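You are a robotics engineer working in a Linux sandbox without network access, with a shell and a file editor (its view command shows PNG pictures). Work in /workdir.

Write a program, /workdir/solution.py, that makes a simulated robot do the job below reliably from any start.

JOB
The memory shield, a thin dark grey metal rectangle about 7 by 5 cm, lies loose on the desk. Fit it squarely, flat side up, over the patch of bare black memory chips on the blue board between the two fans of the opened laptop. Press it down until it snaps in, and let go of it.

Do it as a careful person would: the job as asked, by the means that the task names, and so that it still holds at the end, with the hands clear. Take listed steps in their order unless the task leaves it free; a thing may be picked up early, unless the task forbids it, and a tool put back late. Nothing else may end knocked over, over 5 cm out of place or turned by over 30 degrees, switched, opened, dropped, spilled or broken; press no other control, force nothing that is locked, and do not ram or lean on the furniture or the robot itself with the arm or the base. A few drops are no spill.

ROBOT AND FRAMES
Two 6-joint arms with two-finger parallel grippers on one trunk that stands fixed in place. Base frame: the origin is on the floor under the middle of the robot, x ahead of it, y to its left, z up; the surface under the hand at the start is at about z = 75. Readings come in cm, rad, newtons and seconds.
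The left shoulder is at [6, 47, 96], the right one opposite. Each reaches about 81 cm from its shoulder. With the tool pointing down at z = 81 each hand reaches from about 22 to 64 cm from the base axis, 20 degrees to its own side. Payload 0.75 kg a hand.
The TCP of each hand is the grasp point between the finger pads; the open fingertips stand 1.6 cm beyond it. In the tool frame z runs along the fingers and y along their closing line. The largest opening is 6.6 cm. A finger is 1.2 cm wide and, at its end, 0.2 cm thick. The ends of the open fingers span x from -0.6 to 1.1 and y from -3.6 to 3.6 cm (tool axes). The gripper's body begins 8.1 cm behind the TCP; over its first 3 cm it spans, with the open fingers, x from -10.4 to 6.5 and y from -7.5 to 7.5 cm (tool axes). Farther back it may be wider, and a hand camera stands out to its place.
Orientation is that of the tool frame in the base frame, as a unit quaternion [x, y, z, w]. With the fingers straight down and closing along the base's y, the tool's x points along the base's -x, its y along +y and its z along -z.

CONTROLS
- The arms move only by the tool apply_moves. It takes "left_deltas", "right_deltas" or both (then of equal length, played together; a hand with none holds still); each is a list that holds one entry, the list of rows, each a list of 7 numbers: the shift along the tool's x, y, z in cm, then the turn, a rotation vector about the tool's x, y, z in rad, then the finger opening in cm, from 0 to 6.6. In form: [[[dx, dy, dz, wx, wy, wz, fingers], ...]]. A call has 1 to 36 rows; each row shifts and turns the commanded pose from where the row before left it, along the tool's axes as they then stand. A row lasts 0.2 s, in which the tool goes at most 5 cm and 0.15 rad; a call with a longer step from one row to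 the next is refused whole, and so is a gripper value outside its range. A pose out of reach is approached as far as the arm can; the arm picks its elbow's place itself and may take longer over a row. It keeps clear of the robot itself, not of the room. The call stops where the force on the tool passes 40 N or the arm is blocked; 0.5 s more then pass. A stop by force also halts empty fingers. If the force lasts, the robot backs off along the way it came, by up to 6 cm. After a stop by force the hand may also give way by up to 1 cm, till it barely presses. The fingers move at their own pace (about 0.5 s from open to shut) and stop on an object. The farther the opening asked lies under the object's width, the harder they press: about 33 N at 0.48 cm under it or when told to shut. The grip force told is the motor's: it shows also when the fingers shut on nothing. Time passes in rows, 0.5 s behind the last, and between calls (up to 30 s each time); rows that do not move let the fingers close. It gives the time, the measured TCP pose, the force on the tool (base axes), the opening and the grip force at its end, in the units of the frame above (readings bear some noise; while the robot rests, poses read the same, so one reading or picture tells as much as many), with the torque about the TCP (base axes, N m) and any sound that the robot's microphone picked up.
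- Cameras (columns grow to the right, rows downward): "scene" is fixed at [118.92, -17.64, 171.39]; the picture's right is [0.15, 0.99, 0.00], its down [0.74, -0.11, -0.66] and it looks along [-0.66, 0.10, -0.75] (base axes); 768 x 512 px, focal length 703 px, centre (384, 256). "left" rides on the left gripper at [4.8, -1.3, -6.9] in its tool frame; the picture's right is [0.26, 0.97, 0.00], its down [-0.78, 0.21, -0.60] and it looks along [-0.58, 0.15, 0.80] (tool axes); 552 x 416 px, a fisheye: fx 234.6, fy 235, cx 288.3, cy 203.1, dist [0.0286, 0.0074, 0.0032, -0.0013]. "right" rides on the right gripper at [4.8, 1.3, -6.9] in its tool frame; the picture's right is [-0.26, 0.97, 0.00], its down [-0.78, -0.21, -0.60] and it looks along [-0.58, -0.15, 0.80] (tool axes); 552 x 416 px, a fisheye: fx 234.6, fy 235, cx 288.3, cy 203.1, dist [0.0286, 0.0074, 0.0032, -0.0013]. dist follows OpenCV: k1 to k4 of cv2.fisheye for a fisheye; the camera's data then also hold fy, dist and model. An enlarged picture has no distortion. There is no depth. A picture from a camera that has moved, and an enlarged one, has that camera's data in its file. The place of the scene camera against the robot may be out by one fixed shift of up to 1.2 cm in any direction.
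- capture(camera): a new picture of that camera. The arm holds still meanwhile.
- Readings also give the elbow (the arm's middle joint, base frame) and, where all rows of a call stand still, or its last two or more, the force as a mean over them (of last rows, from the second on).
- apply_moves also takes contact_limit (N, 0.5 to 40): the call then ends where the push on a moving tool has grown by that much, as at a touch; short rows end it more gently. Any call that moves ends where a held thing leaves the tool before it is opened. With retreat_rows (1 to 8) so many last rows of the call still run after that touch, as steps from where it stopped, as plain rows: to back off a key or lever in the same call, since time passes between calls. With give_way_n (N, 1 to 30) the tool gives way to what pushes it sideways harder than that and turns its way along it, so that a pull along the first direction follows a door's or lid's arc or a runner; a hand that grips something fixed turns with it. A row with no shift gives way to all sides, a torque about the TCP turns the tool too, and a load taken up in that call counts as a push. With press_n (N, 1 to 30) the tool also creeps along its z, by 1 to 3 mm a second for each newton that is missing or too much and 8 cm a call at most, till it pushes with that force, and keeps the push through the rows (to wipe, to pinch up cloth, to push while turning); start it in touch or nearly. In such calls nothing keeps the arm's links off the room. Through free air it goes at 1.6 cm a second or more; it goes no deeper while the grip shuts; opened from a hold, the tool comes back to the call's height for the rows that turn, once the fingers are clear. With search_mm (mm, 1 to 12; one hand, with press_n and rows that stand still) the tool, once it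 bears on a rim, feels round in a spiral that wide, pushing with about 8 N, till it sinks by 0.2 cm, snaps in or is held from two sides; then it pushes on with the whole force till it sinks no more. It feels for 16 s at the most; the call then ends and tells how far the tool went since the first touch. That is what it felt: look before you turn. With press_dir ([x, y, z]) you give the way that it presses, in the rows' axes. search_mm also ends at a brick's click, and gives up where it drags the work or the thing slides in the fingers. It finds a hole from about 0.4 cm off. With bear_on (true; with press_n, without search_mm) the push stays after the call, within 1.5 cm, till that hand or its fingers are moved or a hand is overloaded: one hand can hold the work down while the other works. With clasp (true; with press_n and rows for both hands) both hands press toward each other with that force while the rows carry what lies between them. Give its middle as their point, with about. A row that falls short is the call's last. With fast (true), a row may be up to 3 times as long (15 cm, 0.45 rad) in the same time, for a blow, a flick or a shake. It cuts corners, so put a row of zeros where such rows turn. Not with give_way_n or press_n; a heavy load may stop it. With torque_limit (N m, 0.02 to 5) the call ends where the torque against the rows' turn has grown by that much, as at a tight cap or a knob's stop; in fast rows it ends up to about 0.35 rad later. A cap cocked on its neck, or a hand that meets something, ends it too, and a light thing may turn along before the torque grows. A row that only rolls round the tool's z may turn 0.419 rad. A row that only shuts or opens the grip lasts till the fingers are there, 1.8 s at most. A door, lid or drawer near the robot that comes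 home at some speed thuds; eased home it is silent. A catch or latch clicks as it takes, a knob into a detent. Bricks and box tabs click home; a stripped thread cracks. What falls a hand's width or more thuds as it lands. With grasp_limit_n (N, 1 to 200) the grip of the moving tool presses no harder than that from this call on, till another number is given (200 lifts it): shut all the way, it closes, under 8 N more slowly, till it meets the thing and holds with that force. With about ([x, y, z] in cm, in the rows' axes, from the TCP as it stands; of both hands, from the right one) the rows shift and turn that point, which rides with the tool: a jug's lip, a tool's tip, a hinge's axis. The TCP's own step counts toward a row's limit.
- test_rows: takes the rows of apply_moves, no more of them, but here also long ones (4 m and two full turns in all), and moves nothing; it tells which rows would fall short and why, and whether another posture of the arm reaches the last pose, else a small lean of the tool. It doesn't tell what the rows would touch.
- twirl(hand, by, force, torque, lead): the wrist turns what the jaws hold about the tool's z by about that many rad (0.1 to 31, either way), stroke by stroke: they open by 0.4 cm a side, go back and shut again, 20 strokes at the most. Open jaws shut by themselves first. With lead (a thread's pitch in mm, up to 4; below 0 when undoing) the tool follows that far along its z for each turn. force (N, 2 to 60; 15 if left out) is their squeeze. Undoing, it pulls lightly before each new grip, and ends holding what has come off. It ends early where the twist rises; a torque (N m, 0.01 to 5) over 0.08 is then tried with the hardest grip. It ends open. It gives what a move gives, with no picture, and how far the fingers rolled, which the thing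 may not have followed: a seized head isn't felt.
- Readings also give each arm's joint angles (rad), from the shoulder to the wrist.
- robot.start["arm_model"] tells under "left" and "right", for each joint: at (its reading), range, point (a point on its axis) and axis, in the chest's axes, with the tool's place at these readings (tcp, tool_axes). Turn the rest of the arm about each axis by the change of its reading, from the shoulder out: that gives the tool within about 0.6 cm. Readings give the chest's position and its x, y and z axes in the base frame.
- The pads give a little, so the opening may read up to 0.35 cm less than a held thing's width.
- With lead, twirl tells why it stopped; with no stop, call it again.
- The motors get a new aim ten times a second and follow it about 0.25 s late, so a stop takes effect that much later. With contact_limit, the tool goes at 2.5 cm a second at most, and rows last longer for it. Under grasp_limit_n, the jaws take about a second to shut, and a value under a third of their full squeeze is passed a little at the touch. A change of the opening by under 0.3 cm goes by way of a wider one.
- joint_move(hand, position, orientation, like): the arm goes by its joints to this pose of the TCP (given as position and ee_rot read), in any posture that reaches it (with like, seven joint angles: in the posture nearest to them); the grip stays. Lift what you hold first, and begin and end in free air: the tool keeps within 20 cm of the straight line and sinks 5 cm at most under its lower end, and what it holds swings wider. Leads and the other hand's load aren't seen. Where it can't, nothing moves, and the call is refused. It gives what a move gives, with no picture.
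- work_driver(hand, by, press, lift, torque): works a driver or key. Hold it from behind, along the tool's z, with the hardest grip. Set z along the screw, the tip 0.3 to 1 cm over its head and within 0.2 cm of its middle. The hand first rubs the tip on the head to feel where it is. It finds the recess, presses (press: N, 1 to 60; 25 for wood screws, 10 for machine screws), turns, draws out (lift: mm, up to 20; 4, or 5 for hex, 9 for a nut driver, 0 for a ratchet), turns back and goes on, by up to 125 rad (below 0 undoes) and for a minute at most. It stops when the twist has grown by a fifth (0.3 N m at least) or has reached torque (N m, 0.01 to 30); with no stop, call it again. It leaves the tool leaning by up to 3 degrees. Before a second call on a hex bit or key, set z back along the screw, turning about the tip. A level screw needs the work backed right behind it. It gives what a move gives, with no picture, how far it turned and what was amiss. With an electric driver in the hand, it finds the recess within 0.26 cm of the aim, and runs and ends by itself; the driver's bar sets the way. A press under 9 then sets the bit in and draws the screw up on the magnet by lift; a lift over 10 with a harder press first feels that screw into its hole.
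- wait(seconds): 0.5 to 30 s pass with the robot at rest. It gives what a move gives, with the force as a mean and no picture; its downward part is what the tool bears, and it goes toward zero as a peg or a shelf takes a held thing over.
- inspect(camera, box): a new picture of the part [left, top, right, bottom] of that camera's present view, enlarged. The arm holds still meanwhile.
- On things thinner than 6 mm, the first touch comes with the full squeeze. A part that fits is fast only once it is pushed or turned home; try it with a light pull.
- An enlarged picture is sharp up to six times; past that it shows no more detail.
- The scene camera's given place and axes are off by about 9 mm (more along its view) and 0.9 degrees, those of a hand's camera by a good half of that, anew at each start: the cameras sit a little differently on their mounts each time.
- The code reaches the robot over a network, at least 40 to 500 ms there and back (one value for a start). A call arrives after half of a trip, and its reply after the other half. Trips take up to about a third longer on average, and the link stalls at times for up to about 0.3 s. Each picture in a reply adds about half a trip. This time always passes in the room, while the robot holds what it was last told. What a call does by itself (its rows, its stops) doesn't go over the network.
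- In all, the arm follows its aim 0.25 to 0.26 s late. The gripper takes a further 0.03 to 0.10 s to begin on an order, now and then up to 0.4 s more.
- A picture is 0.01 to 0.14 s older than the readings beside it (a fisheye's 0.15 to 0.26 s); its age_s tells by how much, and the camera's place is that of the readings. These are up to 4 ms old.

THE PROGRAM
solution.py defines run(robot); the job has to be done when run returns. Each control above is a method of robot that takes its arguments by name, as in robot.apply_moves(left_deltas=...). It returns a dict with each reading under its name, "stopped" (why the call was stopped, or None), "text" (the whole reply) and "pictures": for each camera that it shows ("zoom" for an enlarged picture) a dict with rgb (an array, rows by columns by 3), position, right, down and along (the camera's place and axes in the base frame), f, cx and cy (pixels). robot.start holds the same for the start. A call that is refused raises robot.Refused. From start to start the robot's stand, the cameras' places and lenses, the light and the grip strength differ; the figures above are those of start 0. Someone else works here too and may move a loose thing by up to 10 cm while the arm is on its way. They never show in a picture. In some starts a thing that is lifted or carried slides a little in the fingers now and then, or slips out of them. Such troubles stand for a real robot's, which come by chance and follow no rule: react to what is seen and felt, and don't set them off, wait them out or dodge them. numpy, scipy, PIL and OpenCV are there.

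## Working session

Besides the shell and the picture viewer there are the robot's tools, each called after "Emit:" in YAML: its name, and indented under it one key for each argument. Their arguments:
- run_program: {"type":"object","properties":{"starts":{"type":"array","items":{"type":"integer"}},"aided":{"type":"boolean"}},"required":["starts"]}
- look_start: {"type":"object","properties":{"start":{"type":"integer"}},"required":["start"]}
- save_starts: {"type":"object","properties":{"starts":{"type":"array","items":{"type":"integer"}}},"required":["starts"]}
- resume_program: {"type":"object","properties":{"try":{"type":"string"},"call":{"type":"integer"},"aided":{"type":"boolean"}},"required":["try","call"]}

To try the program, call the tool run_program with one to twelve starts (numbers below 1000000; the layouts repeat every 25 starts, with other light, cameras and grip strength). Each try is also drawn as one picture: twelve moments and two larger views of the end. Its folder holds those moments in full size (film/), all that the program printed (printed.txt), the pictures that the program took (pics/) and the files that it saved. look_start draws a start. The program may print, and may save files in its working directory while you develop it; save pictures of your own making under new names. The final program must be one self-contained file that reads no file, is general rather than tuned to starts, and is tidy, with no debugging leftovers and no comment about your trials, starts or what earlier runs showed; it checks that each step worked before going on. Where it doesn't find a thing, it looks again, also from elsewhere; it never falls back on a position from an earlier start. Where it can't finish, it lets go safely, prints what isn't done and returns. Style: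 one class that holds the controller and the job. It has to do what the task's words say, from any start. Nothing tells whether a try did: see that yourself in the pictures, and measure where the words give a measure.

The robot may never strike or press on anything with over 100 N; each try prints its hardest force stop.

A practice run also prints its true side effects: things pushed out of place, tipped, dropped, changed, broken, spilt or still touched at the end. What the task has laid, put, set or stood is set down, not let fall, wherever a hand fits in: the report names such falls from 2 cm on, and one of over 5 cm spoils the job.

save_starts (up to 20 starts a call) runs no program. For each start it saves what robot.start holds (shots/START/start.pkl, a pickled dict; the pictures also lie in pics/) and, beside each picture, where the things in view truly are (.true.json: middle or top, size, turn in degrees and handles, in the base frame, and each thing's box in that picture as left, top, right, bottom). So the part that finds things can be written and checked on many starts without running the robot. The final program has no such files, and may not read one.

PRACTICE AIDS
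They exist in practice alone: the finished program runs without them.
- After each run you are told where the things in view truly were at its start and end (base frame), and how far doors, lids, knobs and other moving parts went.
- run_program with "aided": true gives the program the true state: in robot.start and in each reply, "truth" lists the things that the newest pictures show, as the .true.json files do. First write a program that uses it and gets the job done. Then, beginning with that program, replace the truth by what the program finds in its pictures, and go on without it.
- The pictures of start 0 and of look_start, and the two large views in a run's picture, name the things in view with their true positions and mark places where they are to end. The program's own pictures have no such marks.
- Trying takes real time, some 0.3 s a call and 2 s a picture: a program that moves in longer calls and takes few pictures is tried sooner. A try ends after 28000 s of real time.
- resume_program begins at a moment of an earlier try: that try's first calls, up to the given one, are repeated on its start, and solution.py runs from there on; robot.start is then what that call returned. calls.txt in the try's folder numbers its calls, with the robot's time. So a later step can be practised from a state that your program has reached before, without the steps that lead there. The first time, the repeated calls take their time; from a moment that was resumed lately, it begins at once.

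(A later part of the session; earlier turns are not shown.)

```bash
cd /workdir && cat vis.py && cat dev.py && cat summ.sh && cat lp.py
```

```text
import cv2
import numpy as np
from scipy.ndimage import gaussian_filter1d, maximum_filter1d
from scipy.optimize import least_squares, lsq_linear
from scipy.spatial.transform import Rotation

DESK_Z = 75.0
BOARD_HEIGHT = 1.13
SHIELD = np.array([3.915, 7.07, 0.41])
CHIP = np.array([1.187, 1.142, 0.11])
CHIP_CENTRES = [(i * 1.581, j * 1.492) for i in (-0.5, 0.5) for j in (-1.5, -0.5, 0.5, 1.5)]


def pose(position=(0, 0, 0), turn=(0, 0, 0)):
    out = np.eye(4)
    out[:3, :3] = Rotation.from_rotvec(turn).as_matrix()
    out[:3, 3] = position
    return out


def apply(frame, points):
    return np.asarray(points, float) @ frame[:3, :3].T + frame[:3, 3]


def turn_of(frame):
    return Rotation.from_matrix(frame[:3, :3]).as_rotvec()


def yaw_of(frame):
    return np.arctan2(frame[1, 0], frame[0, 0])


inv = np.linalg.inv


def camera_pose(pic):
    out = pose(pic["position"])
    out[:3, :3] = Rotation.from_matrix(np.stack([pic["right"], pic["down"], pic["along"]], 1)).as_matrix()
    return out


def project(pic, points):
    local = apply(inv(camera_pose(pic)), points)
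    x, y, z = local[..., 0], local[..., 1], local[..., 2]
    if pic.get("model") == "fisheye":
        radius = np.hypot(x, y) + 1e-9
        angle = np.minimum(np.arctan2(radius, z), 1.6)
        gain = angle * np.polyval([*pic["dist"][::-1], 1], angle ** 2) / radius
    else:
        gain = 1 / np.maximum(z, 1e-3)
    return np.stack([pic["cx"] + pic["f"] * gain * x, pic["cy"] + pic.get("fy", pic["f"]) * gain * y], -1)


def sample(pic, points):
    """Colours seen at a 2-D array of points, and which of them lie in the picture."""
    pixels = project(pic, points).astype(np.float32)
    rgb = pic["rgb"].astype(np.float32)
    seen = ((pixels >= 1) & (pixels <= np.array(rgb.shape[1::-1]) - 2)).all(-1)
    return cv2.remap(rgb, pixels, None, cv2.INTER_LINEAR, borderMode=cv2.BORDER_REPLICATE), seen


def top_view(pic, frame, half, scale):
    """The x-y plane of a frame from above: rows along x, columns along y, origin in the middle."""
    nx, ny = np.round(np.broadcast_to(half, 2) * scale).astype(int)
    x, y = np.mgrid[-nx:nx + 1, -ny:ny + 1] / scale
    return sample(pic, apply(frame, np.stack([x, y, 0 * x], -1)))


def blueness(rgb):
    return (rgb[..., 2] - rgb[..., 0]) / (rgb[..., 2] + rgb[..., 0] + 20)


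def turned(image, angle):
    middle = (np.array(image.shape[1::-1]) - 1) / 2
    return cv2.warpAffine(image, cv2.getRotationMatrix2D(middle, -np.degrees(angle), 1), image.shape[1::-1])


def best_places(image, frame, scale, scorer):
    """Slide and turn a scorer over a top view; gives (score, pose) of its distinct peaks, best first."""
    peaks = []
    for angle in np.radians(np.arange(-90, 90, 3)):
        scores = scorer(turned(image, angle)).astype(np.float32)
        cells = np.argwhere(scores == cv2.dilate(scores, np.ones((21, 21))))
        for cell in cells[np.argsort(-scores[tuple(cells.T)])[:3]]:
            offset = (cell - (np.array(scores.shape) - 1) / 2) / scale
            peaks.append((float(scores[tuple(cell)]), frame @ pose(turn=(0, 0, angle)) @ pose((*offset, 0))))
    places = []
    for score, place in sorted(peaks, key=lambda peak: -peak[0]):
        if all(np.linalg.norm(place[:3, 3] - other[:3, 3]) > 2 for _, other in places):
            places.append((score, place))
    return places


def search_seat(pic, frame, half):
    """The best match of eight dark chips on blue in the plane of a frame, as (score, pose)."""
    scale = 10
    x, y = np.mgrid[-18:19, -35:36] / scale
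    bare = np.ones(x.shape, np.float32)
    for cx, cy in CHIP_CENTRES:
        bare -= np.clip((CHIP[0] / 2 - abs(x - cx)) * scale + 0.5, 0, 1) * np.clip((CHIP[1] / 2 - abs(y - cy)) * scale + 0.5, 0, 1)
    bare = cv2.GaussianBlur(bare, (0, 0), 1.0)

    def scorer(blue):
        match = cv2.matchTemplate(blue, bare, cv2.TM_CCOEFF_NORMED)
        return match * (cv2.matchTemplate(blue, bare / bare.sum(), cv2.TM_CCORR) > 0.12)

    view, seen = top_view(pic, frame, half, scale)
    return best_places(np.maximum(blueness(view), 0) * seen, frame, scale, scorer)[0]


SIDES = np.array([[1, 0, 0], [-1, 0, 0], [0, 1, 0], [0, -1, 0]], float)


def outline(centre, size, count, span=0.85):
    """Points along the four sides of a level rectangle, with their outward normals."""
    along = np.linspace(-span, span, count)[None, :, None] * abs(SIDES[:, None, [1, 0, 2]])
    points = np.asarray(centre) + (SIDES[:, None] + along) * np.array([size[0], size[1], 0]) / 2
    return points, np.broadcast_to(SIDES[:, None], points.shape)


def fit_edges(pic, frame, points, normals, offsets, play=(1, 1, 1, 0.3, 0.3, 0.3)):
    """The pose that puts a model's edge points where they were seen, and what is left over at each."""
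    sights = apply(frame, points + normals * offsets[:, None])

    def misses(change):
        back = inv(frame @ pose(change[:3], change[3:]))
        eye, sight = apply(back, pic["position"]), apply(back, sights)
        hits = eye + (sight - eye) * ((points[:, 2] - eye[2]) / (sight[:, 2] - eye[2]))[:, None]
        return ((hits - points) * normals).sum(1)

    change = np.zeros(6)
    for spread in (0.2, 0.05, 0.02, 0.01):
        weights = 1 / np.hypot(spread, misses(change)) if change.any() else 1 / spread
        change = least_squares(lambda c: np.r_[misses(c) * weights, c / play], change, method="lm").x
    return frame @ pose(change[:3], change[3:]), misses(change)


def fit_seat(pic, seat):
    """Refine the seat's pose on the outlines of the eight chips; gives it and the share of edges that agree."""
    parts = [outline((x, y, CHIP[2]), CHIP, 7, 0.75) for x, y in CHIP_CENTRES]
    points, normals = (np.concatenate([part[k].reshape(-1, 3) for part in parts]) for k in (0, 1))
    for reach in (0.25, 0.2, 0.12, 0.08):
        steps = np.arange(-reach, reach, 0.005)
        colours, seen = sample(pic, apply(seat, points[:, None] + normals[:, None] * steps[:, None]))
        rise = gaussian_filter1d(blueness(colours), 4, axis=1, order=1, mode="nearest")
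        found = seen.all(1) & (rise.max(1) > 0.004)
        if found.mean() < 0.4:
            return seat, 0.0
        seat, misses = fit_edges(pic, seat, points[found], normals[found], steps[rise.argmax(1)][found])
    return seat, float((abs(misses) < 0.025).sum() / len(points))


def shades(rgb):
    """Brightness and two hue channels on a log scale, so that shade and exposure matter little."""
    red, green, blue = np.moveaxis(np.log(rgb + 12), -1, 0)
    return np.stack([(red + green + blue) / 3, 2 * (red - blue), 2 * green - red - blue], -1)


def search_shield(pic, frame, half):
    """The best smooth grey rectangle of the shield's size in the plane of a frame."""
    scale = 10
    view, seen = top_view(pic, frame, half, scale)
    tones = cv2.GaussianBlur(shades(view), (0, 0), 0.7)
    width, length = np.round(SHIELD[:2] * scale).astype(int)

    def scorer(image):
        rough = [np.linalg.norm(np.roll(image[..., :3], 1, axis) - np.roll(image[..., :3], -1, axis), axis=2) for axis in (0, 1)]
        sides = []
        for axis, gap, run in ((0, width, length), (1, length, width)):
            edge = cv2.blur(np.clip(rough[axis] - rough[1 - axis], 0, 0.3) * image[..., 3], (run, 1) if axis == 0 else (1, run))
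            edge = cv2.dilate(edge, np.ones((3, 3)))
            sides += [np.roll(edge, shift, axis) for shift in (gap // 2, -(gap // 2))]
        inner = (length - 8, width - 8)
        hue = np.hypot(image[..., 1], image[..., 2])
        flaws = cv2.blur(np.minimum(np.hypot(*rough), 0.3) + 0.3 * hue + (1 - image[..., 3]), inner)
        return np.mean(sides, 0) + np.min(sides, 0) - flaws

    return best_places(np.dstack([tones, seen]).astype(np.float32), frame, scale, scorer)


def trace_side(pic, shield, points, normal, reach):
    """Offsets of the innermost sharp straight edge near one side of the shield, and where it shows."""
    step = 0.01
    steps = np.arange(-reach - 0.1, reach + 0.1, step)
    spread = np.linspace(-0.5, 0.5, 5)[:, None] * (points[1] - points[0])
    strip = points[:, None, None] + spread[:, None] + normal * steps[:, None]
    colours, seen = sample(pic, apply(shield, strip.reshape(-1, len(steps), 3)))
    tones = shades(colours.reshape(len(points), 5, -1, 3).mean(1))
    slope = np.linalg.norm(gaussian_filter1d(tones, 1.5, axis=1, order=1), axis=2) / step
    slope *= seen.reshape(len(points), 5, -1).all(1)
    sharp = np.clip(slope - gaussian_filter1d(slope, 10, axis=1), 0, None)
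    support = sharp / (sharp + 0.7)
    rows, share = np.arange(len(points)), np.linspace(-1, 1, len(points))
    middles = np.arange(10, len(steps) - 10)
    skews = np.arange(-0.7 * reach, 0.7 * reach, step) / step
    lines = np.clip(np.round(middles[:, None, None] + skews[:, None] * share).astype(int), 3, len(steps) - 4)
    scores = support[rows, lines].mean(2)
    best = scores.max(1)
    peaks = np.flatnonzero((best >= maximum_filter1d(best, 5)) & (best > 0.8 * best.max()))
    if not len(peaks):
        return np.zeros(len(points)), np.zeros(len(points), bool)
    near = lines[peaks[0], scores[peaks[0]].argmax()][:, None] + np.arange(-3, 4)
    weights = sharp[rows[:, None], near] ** 2 + 1e-9
    return (steps[near] * weights).sum(1) / weights.sum(1), weights.max(1) > 0.3 ** 2


def fit_shield(pic, shield, reaches=(0.5, 0.25, 0.12), play=(1, 1, 1, 0.2, 0.2, 0.3)):
    """Refine the pose of the shield's top face; gives it and each side's share of edge that agrees."""
    points, normals = outline((0, 0, 0), SHIELD, 30, 0.92)
    agree = np.zeros(points.shape[:2], bool)
    for reach in reaches:
        offsets, found = map(np.array, zip(*(trace_side(pic, shield, p, n[0], reach) for p, n in zip(points, normals))))
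        if found.mean() < 0.3:
            return shield, np.zeros(4)
        shield, misses = fit_edges(pic, shield, points[found], normals[found], offsets[found], play)
        agree[:] = False
        agree[found] = abs(misses) < 0.025
    return shield, agree.mean(1)


MAP_SCALE, MAP_HALF, PATCH = 40, np.array([5, 11]), 14


def board_map(pic, seat):
    view, seen = top_view(pic, seat, MAP_HALF, MAP_SCALE)
    return cv2.GaussianBlur(view.mean(2), (0, 0), 0.8), blueness(view), seen


def learn_board(pic, seat):
    """Small patches of the blue board around the seat, with their places in the seat's frame."""
    grey, blue, seen = board_map(pic, seat)
    size = (2 * PATCH + 1,) * 2
    usable = (cv2.blur((blue > 0.15).astype(np.float32), size) > 0.3) & (cv2.erode(seen.astype(np.uint8), np.ones(size), borderValue=0) > 0)
    corners = cv2.goodFeaturesToTrack(grey, 300, 0.02, PATCH, mask=usable.astype(np.uint8), blockSize=9)
    cells = np.zeros((0, 2), int) if corners is None else corners[:, 0, ::-1].astype(int)
    return [(cell, grey[cell[0] - PATCH:cell[0] + PATCH + 1, cell[1] - PATCH:cell[1] + PATCH + 1]) for cell in cells]


def match_patch(grey, cell, patch, reach):
    low = np.maximum(cell - PATCH - reach, 0)
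    window = grey[low[0]:cell[0] + PATCH + reach + 1, low[1]:cell[1] + PATCH + reach + 1]
    scores = cv2.matchTemplate(window, patch, cv2.TM_CCOEFF_NORMED)
    row, column = np.unravel_index(scores.argmax(), scores.shape)
    if scores.max() < 0.75 or not (0 < row < scores.shape[0] - 1 and 0 < column < scores.shape[1] - 1):
        return np.full(2, np.nan)
    lines = np.array([scores[row - 1:row + 2, column], scores[row, column - 1:column + 2]])
    return low + PATCH + (row, column) + (lines[:, 2] - lines[:, 0]) / (4 * lines[:, 1] - 2 * lines[:, 0] - 2 * lines[:, 2] + 1e-9)


def fit_board(pic, seat, patches):
    """Refine the seat's pose on the learnt patches, with the chips hidden; gives it and how many agree."""
    cells = np.array([cell for cell, _ in patches])
    for reach in (50, 10, 4):
        grey = board_map(pic, seat)[0]
        shifts = (np.array([match_patch(grey, cell, patch, reach) for cell, patch in patches]) - cells) / MAP_SCALE
        company = np.linalg.norm(shifts[:, None] - shifts, axis=2) < 0.25
        found = company[company.sum(1).argmax()]
        if found.sum() < 12:
            return seat, 0
        points = np.repeat(np.c_[cells[found] / MAP_SCALE - MAP_HALF, np.zeros(found.sum())], 2, 0)
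        seat, misses = fit_edges(pic, seat, points, np.tile(np.eye(3)[:2], (found.sum(), 1)), shifts[found].ravel(), (1, 1, 1, 0.01, 0.01, 0.1))
    return seat, int((np.hypot(misses[::2], misses[1::2]) < 0.03).sum())


import pickle, functools
np.set_printoptions(suppress=True, precision=2, linewidth=200)
LOG = []


def show(T):
    return f"{T[:3,3].round(2)}{np.degrees(turn_of(T)).round(1)}"


def _wrap(name, after=None, before=None):
    f = getattr(ShieldFitter, name)
    def g(self, *a, **k):
        if before: before(self, *a, **k)
        r = f(self, *a, **k)
        if after: after(self, r, *a, **k)
        return r
    setattr(ShieldFitter, name, g)


def _play(s, r, aims, **k):
    rep = s.state
    extra = [l for l in rep['text'].split('\n') if not l.startswith(('left_', 'right_', 'time', 'chest', 'right joints', 'left joints', 'stops so far'))]
    print(f"   t{rep['time_s']} n{len(aims)} lag", s.aim[:3, 3] - s.tool()[:3, 3], 'at', rep['right_position'], 'F', rep['right_force'], 'w', rep['right_grip_width'], rep['right_finger_force'], extra or '')


_wrap('play', _play)
for _n in 'study_seat find_shield pick lay press check let_go touch_down'.split():
    _wrap(_n, before=lambda s, *a, _n=_n, **k: print('==', _n))
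_wrap('watch_shield', lambda s, r, *a, **k: print('  shield/seat', show(inv(s.seat) @ s.shield), 'tips/shield', show(inv(s.shield) @ s.tips()), 'tipz', (inv(s.seat) @ s.tips())[2, 3].round(2)))
_wrap('pick', lambda s, r: print('  hand corr', show(inv(HAND) @ s.hand)))
_wrap('study_seat', lambda s, r: print('  seat', show(s.seat), 'tips', show(inv(s.seat) @ s.tips()), len(s.patches)))


def _fn(name, fmt):
    f = globals()[name]
    def g(*a, **k):
        r = f(*a, **k); LOG.append((name, a, k, r)); print('    ', name, fmt(r)); return r
    globals()[name] = g


_fn('fit_shield', lambda r: r[1])
_fn('fit_seat', lambda r: round(r[1], 2))
_fn('fit_board', lambda r: r[1])
_fn('search_seat', lambda r: (round(r[0], 2), show(r[1])))
_fn('search_shield', lambda r: [(round(s, 2), show(p)) for s, p in r[:3]])


def run(robot):
    try:
        ShieldFitter(robot).work()
    finally:
        pickle.dump(LOG, open('log.pkl', 'wb'))
        print(' ' * 2500 + 'end')
for d in runs/$1*; do echo "$d: $(grep -E 'Trying|snap|Not done|hand corr|stopped|reach|Error|heard' $d/printed.txt | sed -E 's/ +t([0-9.]+) n.*\[(.heard|.stop|.right|.the)/ t\1 \2/' | cut -c1-200 | tr '\n' '|') last $(grep shield/seat $d/printed.txt | tail -1 | cut -c14-56) lay-steps $(sed -n '/== lay/,/== press/p' $d/printed.txt | grep -c fit_board)"; done
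import sys,pickle
exec(open('vis.py').read())
np.set_printoptions(suppress=True, precision=3, linewidth=200)
def show(T): return f"{T[:3,3].round(3)}{np.degrees(turn_of(T)).round(2)}"
def load(r): return pickle.load(open(f'runs/{r}/log.pkl','rb'))
def grid(ims,out='v/a.png',cols=3):
    ims=[cv2.resize(np.ascontiguousarray(i).astype(np.uint8),(552,552)) if i.shape[:2]!=(552,552) else i for i in ims]
    while len(ims)%cols: ims.append(0*ims[0])
    cv2.imwrite(out,np.vstack([np.hstack(ims[i:i+cols]) for i in range(0,len(ims),cols)])[...,::-1])
def draw(pic,T,col=(255,0,0)):
    im=pic['rgb'].copy()
    for p in project(pic,apply(T,outline((0,0,0),SHIELD,12,1)[0].reshape(-1,3))): cv2.circle(im,tuple(np.round(p).astype(int).tolist()),1,col,-1)
    return im
```

Emit:
run_program:
  starts: [15,16,17,18,19,20,21,22,23,24]

```text
start 15: the program ran to its end; ended at 95 s after 62 calls; force stops 0; side effects: none; picture: runs/018_start15/film.png
truly, at the start (base frame, cm): opened laptop middle [51.9, -2.0, 76.1], turned 90.0 degrees; right laptop fan middle [45.0, 10.7, 76.4], turned to -0.0 degrees (shut 0.0, open 360.0); wireless card middle [49.1, -11.7, 76.2], turned 90.0 degrees; left laptop fan middle [45.1, -10.8, 76.4], turned to -0.0 degrees (shut 0.0, open 360.0); laptop battery middle [39.7, -39.4, 75.3], turned -166.0 degrees; memory shield middle [35.0, -2.0, 75.2], turned -90.0 degrees; opened laptop's lid middle [52.0, -2.0, 75.2], turned to -0.0 degrees (shut 0.0, open 130.0); drive's plug middle [44.7, -47.1, 75.4], turned -180.0 degrees; touchpad module middle [58.8, -0.1, 76.0], turned 90.0 degrees; drive lead middle [55.1, -47.2, 75.4]; USB cable middle [58.7, -47.2, 76.8]; grey parts tray middle [69.4, -34.5, 75.9], turned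 -90.0 degrees; adapter's barrel plug middle [50.3, -53.1, 78.5], turned 0.0 degrees; USB plug middle [69.7, -41.6, 75.3], turned -8.0 degrees; hinge cover middle [72.3, 18.5, 75.3], turned -85.0 degrees; portable hard drive middle [68.5, -46.4, 76.1], turned -91.0 degrees
truly, at the end (base frame, cm): opened laptop middle [51.9, -2.0, 76.1], turned 90.0 degrees; left laptop fan middle [45.1, -10.8, 76.4], turned to -0.0 degrees (shut 0.0, open 360.0); wireless card middle [49.1, -11.7, 76.2], turned 90.0 degrees; memory shield middle [43.7, -1.0, 76.3], turned -90.0 degrees; opened laptop's lid middle [52.0, -2.0, 75.2], turned to -0.0 degrees (shut 0.0, open 130.0); tiny screw middle [55.3, -4.4, 75.9], turned 90.0 degrees; right laptop fan middle [45.0, 10.7, 76.4], turned to -0.0 degrees (shut 0.0, open 360.0); tiny screw middle [55.3, 4.3, 75.9], turned 90.0 degrees; touchpad module middle [58.9, -0.1, 76.0], turned 90.0 degrees; tiny screw middle [62.4, -4.4, 75.9], turned 90.0 degrees; laptop battery middle [39.7, -39.4, 75.3], turned -166.0 degrees; drive's plug middle [44.7, -47.1, 75.4], turned -180.0 degrees; precision screwdriver middle [75.0, -6.5, 75.9], turned -90.0 degrees; screwdriver's swivel cap middle [75.0, 0.7, 75.9], turned to -0.0 degrees (shut 0.0, open 360.0); grey parts tray middle [69.4, -34.5, 75.9], turned -90.0 degrees; drive lead middle [55.1, -47.2, 75.4]
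truly, parts that move: right laptop fan turns from 0 (shut) to 360 (open) degrees: -0 at the start, -0 to -0 on the way, -0 at the end; left laptop fan turns from 0 (shut) to 360 (open) degrees: -0 at the start, -0 to -0 on the way, -0 at the end; opened laptop's lid turns from 0 (shut) to 130 (open) degrees: -0 at the start, -0 to -0 on the way, -0 at the end; screwdriver's swivel cap turns from 0 (shut) to 360 (open) degrees: -0 at the start, -0 to -0 on the way, -0 at the end; tweezers leaf turns from 0 (shut) to 4 (open) degrees: -0 at the start, -0 to -0 on the way, -0 at the end
                                                                                                                                                                                                                                                                                                                                                                                                                                                                                                                                                                                                                                                                                                                                                                                                                                                                                                                                                                                                                                                                                                                                                                                                                                                                                                                                                                                                                                                                                                                                                                                                                                                                                                                                                                                                                                                                               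                                                                                                                                                                                                                                                                                                                                                                                                                                                                                                                                                                                                                                                                                                                 end

start 16: the program ran to its end; ended at 99 s after 64 calls; force stops 0; side effects: none; picture: runs/018_start16/film.png
truly, at the start (base frame, cm): opened laptop middle [51.9, -2.0, 76.1], turned 90.0 degrees; left laptop fan middle [45.1, -10.8, 76.4], turned to -0.0 degrees (shut 0.0, open 360.0); wireless card middle [49.1, -11.7, 76.2], turned 90.0 degrees; memory shield middle [35.0, -2.0, 75.2], turned -90.0 degrees; right laptop fan middle [45.0, 10.7, 76.4], turned to -0.0 degrees (shut 0.0, open 360.0); opened laptop's lid middle [52.0, -2.0, 75.2], turned to -0.0 degrees (shut 0.0, open 130.0); laptop battery middle [39.7, -39.4, 75.3], turned -166.0 degrees; touchpad module middle [58.8, -0.1, 76.0], turned 90.0 degrees; drive's plug middle [44.7, -47.1, 75.4], turned -180.0 degrees; drive lead middle [55.1, -47.2, 75.4]; grey parts tray middle [69.4, -34.5, 75.9], turned -90.0 degrees; USB cable middle [58.7, -47.2, 76.8]; adapter's barrel plug middle [50.3, -53.1, 78.5], turned 0.0 degrees; precision screwdriver middle [75.0, -6.5, 75.9], turned -90.0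 degrees
truly, at the end (base frame, cm): opened laptop middle [51.9, -2.0, 76.1], turned 90.0 degrees; left laptop fan middle [45.1, -10.8, 76.4], turned to -0.0 degrees (shut 0.0, open 360.0); memory shield middle [43.7, -1.0, 76.3], turned -90.0 degrees; wireless card middle [49.1, -11.7, 76.2], turned 90.0 degrees; opened laptop's lid middle [52.0, -2.0, 75.2], turned to -0.0 degrees (shut 0.0, open 130.0); tiny screw middle [55.3, -4.4, 75.9], turned 90.0 degrees; right laptop fan middle [45.0, 10.7, 76.4], turned to -0.0 degrees (shut 0.0, open 360.0); tiny screw middle [55.3, 4.3, 75.9], turned 90.0 degrees; touchpad module middle [58.9, -0.1, 76.0], turned 90.0 degrees; tiny screw middle [62.4, -4.4, 75.9], turned 90.0 degrees; laptop battery middle [39.7, -39.4, 75.3], turned -166.0 degrees; drive's plug middle [44.7, -47.1, 75.4], turned -180.0 degrees; precision screwdriver middle [75.0, -6.5, 75.9], turned -90.0 degrees; grey parts tray middle [69.4, -34.5, 75.9], turned -90.0 degrees; drive lead middle [55.1, -47.2, 75.4]; USB cable middle [58.7, -47.2, 76.8]
truly, parts that move: left laptop fan turns from 0 (shut) to 360 (open) degrees: -0 at the start, -0 to -0 on the way, -0 at the end; right laptop fan turns from 0 (shut) to 360 (open) degrees: -0 at the start, -0 to -0 on the way, -0 at the end; opened laptop's lid turns from 0 (shut) to 130 (open) degrees: -0 at the start, -0 to -0 on the way, -0 at the end; tweezers leaf turns from 0 (shut) to 4 (open) degrees: -0 at the start, -0 to -0 on the way, -0 at the end
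                                                                                                                                                                                                                                                                                                                                                                                                                                                                                                                                                                                                                                                                                                                                                                                                                                                                                                                                                                                                                                                                                                                                                                                                                                                                                                                                                                                                                                                                                                                                                                                                                                                                                                                                                                                                                                                                                                                                                                                                                                                                                                                                                                                                                                                                                                                                                                                                                                                                                                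                                                                                                end

start 17: the program ran to its end; ended at 116 s after 84 calls; force stops 0; side effects: none; picture: runs/018_start17/film.png
truly, at the start (base frame, cm): opened laptop middle [51.9, -2.0, 76.1], turned 90.0 degrees; left laptop fan middle [45.1, -10.8, 76.4], turned to -0.0 degrees (shut 0.0, open 360.0); right laptop fan middle [45.0, 10.7, 76.4], turned to -0.0 degrees (shut 0.0, open 360.0); wireless card middle [49.1, -11.7, 76.2], turned 90.0 degrees; memory shield middle [35.0, -2.0, 75.2], turned -90.0 degrees; opened laptop's lid middle [52.0, -2.0, 75.2], turned to -0.0 degrees (shut 0.0, open 130.0); touchpad module middle [58.8, -0.1, 76.0], turned 90.0 degrees; laptop battery middle [39.7, -39.4, 75.3], turned -166.0 degrees; drive's plug middle [44.7, -47.1, 75.4], turned -180.0 degrees; hinge cover middle [72.3, 18.5, 75.3], turned -85.0 degrees; drive lead middle [55.1, -47.2, 75.4]; grey parts tray middle [69.4, -34.5, 75.9], turned -90.0 degrees; USB cable middle [58.7, -47.2, 76.8]; adapter's barrel plug middle [50.3, -53.1, 78.5], turned 0.0 degrees; screwdriver's swivel cap middle [75.0, 0.7, 75.9], turned to -0.0 degrees (shut 0.0, open 360.0); precision screwdriver middle [75.0, -6.5, 75.9], turned -90.0 degrees
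truly, at the end (base frame, cm): opened laptop middle [51.9, -2.0, 76.1], turned 90.0 degrees; left laptop fan middle [45.1, -10.8, 76.4], turned to 0.0 degrees (shut 0.0, open 360.0); wireless card middle [49.1, -11.7, 76.2], turned 90.0 degrees; memory shield middle [43.7, -1.0, 76.3], turned -90.0 degrees; opened laptop's lid middle [52.0, -2.0, 75.2], turned to -0.0 degrees (shut 0.0, open 130.0); tiny screw middle [55.3, -4.4, 75.9], turned 90.0 degrees; right laptop fan middle [45.0, 10.7, 76.4], turned to 0.0 degrees (shut 0.0, open 360.0); touchpad module middle [58.9, -0.1, 76.0], turned 90.0 degrees; tiny screw middle [62.4, -4.4, 75.9], turned 90.0 degrees; laptop battery middle [39.7, -39.4, 75.3], turned -166.0 degrees; drive's plug middle [44.7, -47.1, 75.4], turned -180.0 degrees; precision screwdriver middle [75.0, -6.5, 75.9], turned -90.0 degrees; screwdriver's swivel cap middle [75.0, 0.7, 75.9], turned to -0.0 degrees (shut 0.0, open 360.0); grey parts tray middle [69.4, -34.5, 75.9], turned -90.0 degrees; drive lead middle [55.1, -47.2, 75.4]; USB cable middle [58.7, -47.2, 76.8]
truly, parts that move: left laptop fan turns from 0 (shut) to 360 (open) degrees: -0 at the start, -0 to -0 on the way, 0 at the end; right laptop fan turns from 0 (shut) to 360 (open) degrees: -0 at the start, -0 to -0 on the way, 0 at the end; opened laptop's lid turns from 0 (shut) to 130 (open) degrees: -0 at the start, -0 to -0 on the way, -0 at the end; screwdriver's swivel cap turns from 0 (shut) to 360 (open) degrees: -0 at the start, -0 to -0 on the way, -0 at the end; tweezers leaf turns from 0 (shut) to 4 (open) degrees: -0 at the start, -0 to -0 on the way, -0 at the end
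                                                                                                                                                                                                                                                                                                                                                                                                                                                                                                                                                                                                                                                                                                                                                                                                                                                                                                                                                                                                                                                                                                                                                                                                                                                                                                                                                                                                                                                                                                                                                                                                                                                                                                                                                                                                                                                                                                                                                                                                                                                                                                                                                                                                                                                                                                                                                                                                                                                                                                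                                                                                                end

start 18: the program ran to its end; ended at 111 s after 76 calls; force stops 0; side effects: none; picture: runs/018_start18/film.png
truly, at the start (base frame, cm): opened laptop middle [51.9, -2.0, 76.1], turned 90.0 degrees; right laptop fan middle [45.0, 10.7, 76.4], turned to -0.0 degrees (shut 0.0, open 360.0); left laptop fan middle [45.1, -10.8, 76.4], turned to -0.0 degrees (shut 0.0, open 360.0); wireless card middle [49.1, -11.7, 76.2], turned 90.0 degrees; memory shield middle [35.0, -2.0, 75.2], turned -90.0 degrees; opened laptop's lid middle [52.0, -2.0, 75.2], turned to -0.0 degrees (shut 0.0, open 130.0); touchpad module middle [58.8, -0.1, 76.0], turned 90.0 degrees; laptop battery middle [39.7, -39.4, 75.3], turned -166.0 degrees; hinge cover middle [72.3, 18.5, 75.3], turned -85.0 degrees; drive's plug middle [44.7, -47.1, 75.4], turned -180.0 degrees; drive lead middle [55.1, -47.2, 75.4]; adapter's barrel plug middle [50.3, -53.1, 78.5], turned 0.0 degrees; USB cable middle [58.7, -47.2, 76.8]; grey parts tray middle [69.4, -34.5, 75.9], turned -90.0 degrees
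truly, at the end (base frame, cm): opened laptop middle [51.9, -2.0, 76.1], turned 90.0 degrees; left laptop fan middle [45.1, -10.8, 76.4], turned to -0.0 degrees (shut 0.0, open 360.0); wireless card middle [49.1, -11.7, 76.2], turned 90.0 degrees; memory shield middle [43.7, -1.0, 76.3], turned -90.0 degrees; opened laptop's lid middle [52.0, -2.0, 75.2], turned to -0.0 degrees (shut 0.0, open 130.0); tiny screw middle [55.3, -4.4, 75.9], turned 90.0 degrees; right laptop fan middle [45.0, 10.7, 76.4], turned to -0.0 degrees (shut 0.0, open 360.0); tiny screw middle [55.3, 4.3, 75.9], turned 90.0 degrees; touchpad module middle [58.9, -0.1, 76.0], turned 90.0 degrees; tiny screw middle [62.4, -4.4, 75.9], turned 90.0 degrees; laptop battery middle [39.7, -39.4, 75.3], turned -166.0 degrees; drive's plug middle [44.7, -47.1, 75.4], turned -180.0 degrees; grey parts tray middle [69.4, -34.5, 75.9], turned -90.0 degrees; drive lead middle [55.1, -47.2, 75.4]; USB cable middle [58.7, -47.2, 76.8]; adapter's barrel plug middle [50.3, -53.1, 78.5], turned 0.0 degrees
truly, parts that move: right laptop fan turns from 0 (shut) to 360 (open) degrees: -0 at the start, -0 to -0 on the way, -0 at the end; left laptop fan turns from 0 (shut) to 360 (open) degrees: -0 at the start, -0 to -0 on the way, -0 at the end; opened laptop's lid turns from 0 (shut) to 130 (open) degrees: -0 at the start, -0 to -0 on the way, -0 at the end; tweezers leaf turns from 0 (shut) to 4 (open) degrees: -0 at the start, -0 to -0 on the way, -0 at the end; screwdriver's swivel cap turns from 0 (shut) to 360 (open) degrees: -0 at the start, -0 to -0 on the way, -0 at the end
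                                                                                                                                                                                                                                                                                                                                                                                                                                                                                                                                                                                                                                                                                                                                                                                                                                                                                                                                                                                                                                                                                                                                                                                                                                                                                                                                                                                                                                                                                                                                                                                                                                                                                                                                                                                                                                                                                                                                                                                                                                                                                                                                                                                                                                                                                                                                                                                                                                                                                                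                                                                                                end

start 19: the program ran to its end; ended at 104 s after 82 calls; force stops 0; side effects: none; picture: runs/018_start19/film.png
truly, at the start (base frame, cm): opened laptop middle [51.9, -2.0, 76.1], turned 90.0 degrees; left laptop fan middle [45.1, -10.8, 76.4], turned to -0.0 degrees (shut 0.0, open 360.0); wireless card middle [49.1, -11.7, 76.2], turned 90.0 degrees; memory shield middle [35.0, -2.0, 75.2], turned -90.0 degrees; right laptop fan middle [45.0, 10.7, 76.4], turned to -0.0 degrees (shut 0.0, open 360.0); opened laptop's lid middle [52.0, -2.0, 75.2], turned to -0.0 degrees (shut 0.0, open 130.0); laptop battery middle [39.7, -39.4, 75.3], turned -166.0 degrees; touchpad module middle [58.8, -0.1, 76.0], turned 90.0 degrees; drive's plug middle [44.7, -47.1, 75.4], turned -180.0 degrees; drive lead middle [55.1, -47.2, 75.4]; USB cable middle [58.7, -47.2, 76.8]; grey parts tray middle [69.4, -34.5, 75.9], turned -90.0 degrees; adapter's barrel plug middle [50.3, -53.1, 78.5], turned 0.0 degrees; precision screwdriver middle [75.0, -6.5, 75.9], turned -90.0 degrees; adapter lead middle [39.6, -58.7, 78.5]; USB plug middle [69.7, -41.6, 75.3], turned -8.0 degrees
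truly, at the end (base frame, cm): opened laptop middle [51.9, -2.0, 76.1], turned 90.0 degrees; left laptop fan middle [45.1, -10.8, 76.4], turned to -0.0 degrees (shut 0.0, open 360.0); wireless card middle [49.1, -11.7, 76.2], turned 90.0 degrees; memory shield middle [43.7, -1.0, 76.3], turned -90.0 degrees; opened laptop's lid middle [52.0, -2.0, 75.2], turned to -0.0 degrees (shut 0.0, open 130.0); tiny screw middle [55.3, -4.4, 75.9], turned 90.0 degrees; right laptop fan middle [45.0, 10.7, 76.4], turned to -0.0 degrees (shut 0.0, open 360.0); tiny screw middle [55.3, 4.3, 75.9], turned 90.0 degrees; touchpad module middle [58.9, -0.1, 76.0], turned 90.0 degrees; tiny screw middle [62.4, -4.4, 75.9], turned 90.0 degrees; laptop battery middle [39.7, -39.4, 75.3], turned -166.0 degrees; drive's plug middle [44.7, -47.1, 75.4], turned -180.0 degrees; precision screwdriver middle [75.0, -6.5, 75.9], turned -90.0 degrees; screwdriver's swivel cap middle [75.0, 0.7, 75.9], turned to -0.0 degrees (shut 0.0, open 360.0); grey parts tray middle [69.4, -34.5, 75.9], turned -90.0 degrees; drive lead middle [55.1, -47.2, 75.4]
truly, parts that move: left laptop fan turns from 0 (shut) to 360 (open) degrees: -0 at the start, -0 to -0 on the way, -0 at the end; right laptop fan turns from 0 (shut) to 360 (open) degrees: -0 at the start, -0 to -0 on the way, -0 at the end; opened laptop's lid turns from 0 (shut) to 130 (open) degrees: -0 at the start, -0 to -0 on the way, -0 at the end; screwdriver's swivel cap turns from 0 (shut) to 360 (open) degrees: -0 at the start, -0 to -0 on the way, -0 at the end; tweezers leaf turns from 0 (shut) to 4 (open) degrees: -0 at the start, -0 to -0 on the way, -0 at the end
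                                                                                                                                                                                                                                                                                                                                                                                                                                                                                                                                                                                                                                                                                                                                                                                                                                                                                                                                                                                                                                                                                                                                                                                                                                                                                                                                                                                                                                                                                                                                                                                                                                                                                                                                                                                                                                                                                                                                                                                                                                                                                                                                                                                                                                                                                                                                                                                                                                                                                                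                                                                                                end

start 20: the program ran to its end; ended at 101 s after 64 calls; force stops 0; side effects: none; picture: runs/018_start20/film.png
truly, at the start (base frame, cm): opened laptop middle [51.9, -2.0, 76.1], turned 90.0 degrees; right laptop fan middle [45.0, 10.7, 76.4], turned to -0.0 degrees (shut 0.0, open 360.0); memory shield middle [35.0, -2.0, 75.2], turned -90.0 degrees; left laptop fan middle [45.1, -10.8, 76.4], turned to -0.0 degrees (shut 0.0, open 360.0); wireless card middle [49.1, -11.7, 76.2], turned 90.0 degrees; opened laptop's lid middle [52.0, -2.0, 75.2], turned to -0.0 degrees (shut 0.0, open 130.0); touchpad module middle [58.8, -0.1, 76.0], turned 90.0 degrees; laptop battery middle [39.7, -39.4, 75.3], turned -166.0 degrees; drive's plug middle [44.7, -47.1, 75.4], turned -180.0 degrees; hinge cover middle [72.3, 18.5, 75.3], turned -85.0 degrees
truly, at the end (base frame, cm): opened laptop middle [51.9, -2.0, 76.1], turned 90.0 degrees; left laptop fan middle [45.1, -10.8, 76.4], turned to -0.0 degrees (shut 0.0, open 360.0); wireless card middle [49.1, -11.7, 76.2], turned 90.0 degrees; memory shield middle [43.7, -1.0, 76.3], turned -89.0 degrees; opened laptop's lid middle [52.0, -2.0, 75.2], turned to -0.0 degrees (shut 0.0, open 130.0); tiny screw middle [55.3, -4.4, 75.9], turned 90.0 degrees; right laptop fan middle [45.0, 10.7, 76.4], turned to -0.0 degrees (shut 0.0, open 360.0); tiny screw middle [55.3, 4.3, 75.9], turned 90.0 degrees; touchpad module middle [58.9, -0.1, 76.0], turned 90.0 degrees; tiny screw middle [62.4, -4.4, 75.9], turned 90.0 degrees; laptop battery middle [39.7, -39.4, 75.3], turned -166.0 degrees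; drive's plug middle [44.7, -47.1, 75.4], turned -180.0 degrees; precision screwdriver middle [75.0, -6.5, 75.9], turned -90.0 degrees; grey parts tray middle [69.4, -34.5, 75.9], turned -90.0 degrees; screwdriver's swivel cap middle [75.0, 0.8, 75.9], turned to -0.0 degrees (shut 0.0, open 360.0); drive lead middle [55.1, -47.2, 75.4]
truly, parts that move: right laptop fan turns from 0 (shut) to 360 (open) degrees: -0 at the start, -0 to -0 on the way, -0 at the end; left laptop fan turns from 0 (shut) to 360 (open) degrees: -0 at the start, -0 to -0 on the way, -0 at the end; opened laptop's lid turns from 0 (shut) to 130 (open) degrees: -0 at the start, -0 to -0 on the way, -0 at the end; screwdriver's swivel cap turns from 0 (shut) to 360 (open) degrees: -0 at the start, -0 to -0 on the way, -0 at the end
                                                                                                                                                                                                                                                                                                                                                                                                                                                                                                                                                                                                                                                                                                                                                                                                                                                                                                                                                                                                                                                                                                                                                                                                                                                                                                                                                                                                                                                                                                                                                                                                                                        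                                                                                                                                                                                                                                                                                                                                                                                                                                                                                                                                                                                                                                                                                                                                                                                                                                                                                                                                                        end

start 21: the program crashed; ended at 65 s after 41 calls; force stops 0; side effects: none; picture: runs/018_start21/film.png
truly, at the start (base frame, cm): opened laptop middle [51.9, -2.0, 76.1], turned 90.0 degrees; right laptop fan middle [45.0, 10.7, 76.4], turned to -0.0 degrees (shut 0.0, open 360.0); memory shield middle [35.0, -2.0, 75.2], turned -90.0 degrees; left laptop fan middle [45.1, -10.8, 76.4], turned to -0.0 degrees (shut 0.0, open 360.0); wireless card middle [49.1, -11.7, 76.2], turned 90.0 degrees; opened laptop's lid middle [52.0, -2.0, 75.2], turned to -0.0 degrees (shut 0.0, open 130.0); laptop battery middle [39.7, -39.4, 75.3], turned -166.0 degrees; touchpad module middle [58.8, -0.1, 76.0], turned 90.0 degrees; drive's plug middle [44.7, -47.1, 75.4], turned -180.0 degrees; drive lead middle [55.1, -47.2, 75.4]; USB cable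 middle [58.7, -47.2, 76.8]; adapter's barrel plug middle [50.4, -53.1, 78.5], turned 0.0 degrees; grey parts tray middle [69.4, -34.5, 75.9], turned -90.0 degrees; hinge cover middle [72.3, 18.5, 75.3], turned -85.0 degrees; USB plug middle [69.7, -41.6, 75.3], turned -8.0 degrees; adapter lead middle [39.6, -58.7, 78.5]
truly, at the end (base frame, cm): opened laptop middle [51.9, -2.0, 76.1], turned 90.0 degrees; memory shield middle [39.8, -1.3, 76.1], turned -90.0 degrees; opened laptop's lid middle [52.0, -2.0, 75.2], turned to -0.0 degrees (shut 0.0, open 130.0); left laptop fan middle [45.1, -10.8, 76.4], turned to -0.0 degrees (shut 0.0, open 360.0); wireless card middle [49.1, -11.7, 76.2], turned 90.0 degrees; right laptop fan middle [45.0, 10.7, 76.4], turned to -0.0 degrees (shut 0.0, open 360.0); tiny screw middle [55.3, -4.4, 75.9], turned 90.0 degrees; tiny screw middle [55.3, 4.3, 75.9], turned 90.0 degrees; touchpad module middle [58.8, -0.1, 76.0], turned 90.0 degrees; tiny screw middle [62.4, -4.4, 75.9], turned 90.0 degrees; screwdriver's swivel cap middle [75.0, 0.8, 75.9], turned to -0.0 degrees (shut 0.0, open 360.0); precision screwdriver middle [75.0, -6.5, 75.9], turned -90.0 degrees; hinge cover middle [72.3, 18.5, 75.3], turned -85.0 degrees; laptop battery middle [39.7, -39.4, 75.3], turned -166.0 degrees; tweezers middle [85.5, 3.7, 75.4], turned -2.0 degrees; tweezers leaf middle [84.7, 4.2, 75.4], turned to -0.0 degrees (shut 0.0, open 4.0)
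truly, parts that move: right laptop fan turns from 0 (shut) to 360 (open) degrees: -0 at the start, -0 to -0 on the way, -0 at the end; left laptop fan turns from 0 (shut) to 360 (open) degrees: -0 at the start, -0 to -0 on the way, -0 at the end; opened laptop's lid turns from 0 (shut) to 130 (open) degrees: -0 at the start, -0 to -0 on the way, -0 at the end; screwdriver's swivel cap turns from 0 (shut) to 360 (open) degrees: -0 at the start, -0 to -0 on the way, -0 at the end; tweezers leaf turns from 0 (shut) to 4 (open) degrees: -0 at the start, -0 to -0 on the way, -0 at the end
                                                                                                                                                                                                                                                                                                                                                                                                                                                                                                                                                                                                                                                                                                                                                                                                                                                                                                                                                                                                                                                              end
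Traceback (most recent call last):
  File "solution.py", line 610, in work
    self.lay()
    ~~~~~~~~^^
  File "solution.py", line 642, in g
    r = f(self, *a, **k)
  File "solution.py", line 549, in lay
    self.watch_held(self.watch_board())
    ~~~~~~~~~~~~~~~^^^^^^^^^^^^^^^^^^^^
  File "solution.py", line 455, in watch_held
    raise Trouble("the shield is not between the fingers")
<run_path>.Trouble: the shield is not between the fingers

During handling of the above exception, another exception occurred:

Traceback (most recent call last):
  File "solution.py", line 678, in run
    ShieldFitter(robot).work()
    ~~~~~~~~~~~~~~~~~~~~~~~~^^
  File "solution.py", line 619, in work
    self.let_go()
    ~~~~~~~~~~~^^
  File "solution.py", line 642, in g
    r = f(self, *a, **k)
  File "solution.py", line 597, in let_go
    self.rise(3)
    ~~~~~~~~~^^^
  File "solution.py", line 390, in rise
    self.travel(self.shifted(-height * DOWN))
    ~~~~~~~~~~~^^^^^^^^^^^^^^^^^^^^^^^^^^^^^^
  File "solution.py", line 384, in travel
    raise Trouble(f"the arm was stopped ({self.state['stopped']})")
<run_path>.Trouble: the arm was stopped (stopped in row 1 (right hand): the held thing left the tool; the commanded pose is now the measured one)

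start 22: the program ran to its end; ended at 92 s after 71 calls; force stops 0; side effects: none; picture: runs/018_start22/film.png
truly, at the start (base frame, cm): opened laptop middle [51.9, -2.0, 76.1], turned 90.0 degrees; right laptop fan middle [45.0, 10.7, 76.4], turned to -0.0 degrees (shut 0.0, open 360.0); left laptop fan middle [45.1, -10.8, 76.4], turned to -0.0 degrees (shut 0.0, open 360.0); memory shield middle [35.0, -2.0, 75.2], turned -90.0 degrees; wireless card middle [49.1, -11.7, 76.2], turned 90.0 degrees; opened laptop's lid middle [52.0, -2.0, 75.2], turned to -0.0 degrees (shut 0.0, open 130.0); laptop battery middle [39.7, -39.4, 75.3], turned -166.0 degrees; touchpad module middle [58.8, -0.1, 76.0], turned 90.0 degrees; drive's plug middle [44.7, -47.1, 75.4], turned -180.0 degrees; hinge cover middle [72.3, 18.5, 75.3], turned -85.0 degrees; drive lead middle [55.1, -47.2, 75.4]; adapter's barrel plug middle [50.3, -53.1, 78.5], turned 0.0 degrees; USB cable middle [58.7, -47.2, 76.8]; grey parts tray middle [69.4, -34.5, 75.9], turned -90.0 degrees; adapter lead middle [39.6, -58.7, 78.5]; screwdriver's swivel cap middle [75.0, 0.7, 75.9], turned to -0.0 degrees (shut 0.0, open 360.0)
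truly, at the end (base frame, cm): opened laptop middle [51.9, -2.0, 76.1], turned 90.0 degrees; left laptop fan middle [45.1, -10.8, 76.4], turned to -0.0 degrees (shut 0.0, open 360.0); wireless card middle [49.1, -11.7, 76.2], turned 90.0 degrees; memory shield middle [43.7, -1.0, 76.3], turned -89.0 degrees; opened laptop's lid middle [52.0, -2.0, 75.2], turned to -0.0 degrees (shut 0.0, open 130.0); tiny screw middle [55.3, -4.4, 75.9], turned 90.0 degrees; right laptop fan middle [45.0, 10.7, 76.4], turned to -0.0 degrees (shut 0.0, open 360.0); tiny screw middle [55.3, 4.3, 75.9], turned 90.0 degrees; touchpad module middle [58.9, -0.1, 76.0], turned 90.0 degrees; tiny screw middle [62.4, -4.4, 75.9], turned 90.0 degrees; laptop battery middle [39.7, -39.4, 75.3], turned -166.0 degrees; drive's plug middle [44.7, -47.1, 75.4], turned -180.0 degrees; precision screwdriver middle [75.0, -6.5, 75.9], turned -90.0 degrees; grey parts tray middle [69.4, -34.5, 75.9], turned -90.0 degrees; screwdriver's swivel cap middle [75.0, 0.7, 75.9], turned to -0.0 degrees (shut 0.0, open 360.0); drive lead middle [55.1, -47.2, 75.4]
truly, parts that move: right laptop fan turns from 0 (shut) to 360 (open) degrees: -0 at the start, -0 to -0 on the way, -0 at the end; left laptop fan turns from 0 (shut) to 360 (open) degrees: -0 at the start, -0 to -0 on the way, -0 at the end; opened laptop's lid turns from 0 (shut) to 130 (open) degrees: -0 at the start, -0 to -0 on the way, -0 at the end; screwdriver's swivel cap turns from 0 (shut) to 360 (open) degrees: -0 at the start, -0 to -0 on the way, -0 at the end; tweezers leaf turns from 0 (shut) to 4 (open) degrees: -0 at the start, -0 to -0 on the way, -0 at the end
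                                                                                                                                                                                                                                                                                                                                                                                                                                                                                                                                                                                                                                                                                                                                                                                                                                                                                                                                                                                                                                                                                                                                                                                                                                                                                                                                                                                                                                                                                                                                                                                                                                                                                                                                                                                                                                                                                                                                                                                                                                                                                                                                                                                                                                                                                                                                                                                                                                                                                                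                                                                                                end

start 23: the program ran to its end; ended at 122 s after 93 calls; force stops 0; side effects: none; picture: runs/018_start23/film.png
truly, at the start (base frame, cm): opened laptop middle [51.9, -2.0, 76.1], turned 90.0 degrees; right laptop fan middle [45.0, 10.7, 76.4], turned to -0.0 degrees (shut 0.0, open 360.0); left laptop fan middle [45.1, -10.8, 76.4], turned to -0.0 degrees (shut 0.0, open 360.0); wireless card middle [49.1, -11.7, 76.2], turned 90.0 degrees; memory shield middle [35.0, -2.0, 75.2], turned -90.0 degrees; laptop battery middle [39.7, -39.4, 75.3], turned -166.0 degrees; opened laptop's lid middle [52.0, -2.0, 75.2], turned to -0.0 degrees (shut 0.0, open 130.0); touchpad module middle [58.8, -0.1, 76.0], turned 90.0 degrees; drive's plug middle [44.7, -47.1, 75.4], turned -180.0 degrees; hinge cover middle [72.3, 18.5, 75.3], turned -85.0 degrees; drive lead middle [55.1, -47.2, 75.4]; adapter's barrel plug middle [50.3, -53.1, 78.5], turned 0.0 degrees; USB cable middle [58.7, -47.2, 76.8]; grey parts tray middle [69.4, -34.5, 75.9], turned -90.0 degrees; adapter lead middle [39.6, -58.7, 78.5]
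truly, at the end (base frame, cm): opened laptop middle [51.9, -2.0, 76.1], turned 90.0 degrees; left laptop fan middle [45.1, -10.8, 76.4], turned to 0.0 degrees (shut 0.0, open 360.0); wireless card middle [49.1, -11.7, 76.2], turned 90.0 degrees; memory shield middle [43.7, -1.0, 76.3], turned -90.0 degrees; opened laptop's lid middle [52.0, -2.0, 75.2], turned to -0.0 degrees (shut 0.0, open 130.0); tiny screw middle [55.3, -4.4, 75.9], turned 90.0 degrees; right laptop fan middle [45.0, 10.7, 76.4], turned to 0.0 degrees (shut 0.0, open 360.0); tiny screw middle [55.3, 4.3, 75.9], turned 90.0 degrees; touchpad module middle [58.9, -0.1, 76.0], turned 90.0 degrees; tiny screw middle [62.4, -4.4, 75.9], turned 90.0 degrees; laptop battery middle [39.7, -39.4, 75.3], turned -166.0 degrees; drive's plug middle [44.7, -47.1, 75.4], turned -180.0 degrees; drive lead middle [55.1, -47.2, 75.4]; USB cable middle [58.7, -47.2, 76.8]; adapter's barrel plug middle [50.3, -53.1, 78.5], turned 0.0 degrees
truly, parts that move: right laptop fan turns from 0 (shut) to 360 (open) degrees: -0 at the start, -0 to -0 on the way, 0 at the end; left laptop fan turns from 0 (shut) to 360 (open) degrees: -0 at the start, -0 to -0 on the way, 0 at the end; opened laptop's lid turns from 0 (shut) to 130 (open) degrees: -0 at the start, -0 to -0 on the way, -0 at the end; tweezers leaf turns from 0 (shut) to 4 (open) degrees: -0 at the start, -0 to -0 on the way, -0 at the end; screwdriver's swivel cap turns from 0 (shut) to 360 (open) degrees: -0 at the start, -0 to -0 on the way, -0 at the end
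                                                                                                                                                                                                                                                                                                                                                                                                                                                                                                                                                                                                                                                                                                                                                                                                                                                                                                                                                                                                                                                                                                                                                                                                                                                                                                                                                                                                                                                                                                                                                                                                                                                                                                                                                                                                                                                                                                                                                                                                                                                                                                                                                                                                                                                                                                                                                                                                                                                                                                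                                                                                                end

start 24: the program ran to its end; ended at 91 s after 65 calls; force stops 0; side effects: none; picture: runs/018_start24/film.png
truly, at the start (base frame, cm): opened laptop middle [51.9, -2.0, 76.1], turned 90.0 degrees; right laptop fan middle [45.0, 10.7, 76.4], turned to -0.0 degrees (shut 0.0, open 360.0); left laptop fan middle [45.1, -10.8, 76.4], turned to -0.0 degrees (shut 0.0, open 360.0); wireless card middle [49.1, -11.7, 76.2], turned 90.0 degrees; memory shield middle [35.0, -2.0, 75.2], turned -90.0 degrees; opened laptop's lid middle [52.0, -2.0, 75.2], turned to -0.0 degrees (shut 0.0, open 130.0); laptop battery middle [39.7, -39.4, 75.3], turned -166.0 degrees; touchpad module middle [58.8, -0.1, 76.0], turned 90.0 degrees; drive's plug middle [44.7, -47.1, 75.4], turned -180.0 degrees; hinge cover middle [72.3, 18.5, 75.3], turned -85.0 degrees; drive lead middle [55.1, -47.2, 75.4]; USB cable middle [58.7, -47.2, 76.8]; grey parts tray middle [69.4, -34.5, 75.9], turned -90.0 degrees; screwdriver's swivel cap middle [75.0, 0.7, 75.9], turned to -0.0 degrees (shut 0.0, open 360.0); precision screwdriver middle [75.0, -6.5, 75.9], turned -90.0 degrees
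truly, at the end (base frame, cm): opened laptop middle [51.9, -2.0, 76.1], turned 90.0 degrees; left laptop fan middle [45.1, -10.8, 76.4], turned to -0.0 degrees (shut 0.0, open 360.0); wireless card middle [49.1, -11.7, 76.2], turned 90.0 degrees; memory shield middle [43.7, -1.0, 76.3], turned -90.0 degrees; opened laptop's lid middle [52.0, -2.0, 75.2], turned to -0.0 degrees (shut 0.0, open 130.0); tiny screw middle [55.3, -4.4, 75.9], turned 90.0 degrees; right laptop fan middle [45.0, 10.7, 76.4], turned to -0.0 degrees (shut 0.0, open 360.0); tiny screw middle [55.3, 4.3, 75.9], turned 90.0 degrees; touchpad module middle [58.9, -0.1, 76.0], turned 90.0 degrees; tiny screw middle [62.4, -4.4, 75.9], turned 90.0 degrees; laptop battery middle [39.7, -39.4, 75.3], turned -166.0 degrees; drive's plug middle [44.7, -47.1, 75.4], turned -180.0 degrees; precision screwdriver middle [75.0, -6.5, 75.9], turned -90.0 degrees; screwdriver's swivel cap middle [75.0, 0.7, 75.9], turned to -0.0 degrees (shut 0.0, open 360.0); grey parts tray middle [69.4, -34.5, 75.9], turned -90.0 degrees; drive lead middle [55.1, -47.2, 75.4]
truly, parts that move: right laptop fan turns from 0 (shut) to 360 (open) degrees: -0 at the start, -0 to -0 on the way, -0 at the end; left laptop fan turns from 0 (shut) to 360 (open) degrees: -0 at the start, -0 to -0 on the way, -0 at the end; opened laptop's lid turns from 0 (shut) to 130 (open) degrees: -0 at the start, -0 to -0 on the way, -0 at the end; screwdriver's swivel cap turns from 0 (shut) to 360 (open) degrees: -0 at the start, -0 to -0 on the way, -0 at the end; tweezers leaf turns from 0 (shut) to 4 (open) degrees: -0 at the start, -0 to -0 on the way, -0 at the end
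                                                                                                                                                                                                                                                                                                                                                                                                                                                                                                                                                                                                                                                                                                                                                                                                                                                                                                                                                                                                                                                                                                                                                                                                                                                                                                                                                                                                                                                                                                                                                                                                                                                                                                                                                                                                                                                                                                                                                                                                                                                                                                                                                                                                                                                                                                                                                                                                                                                                                                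                                                                                                end
```

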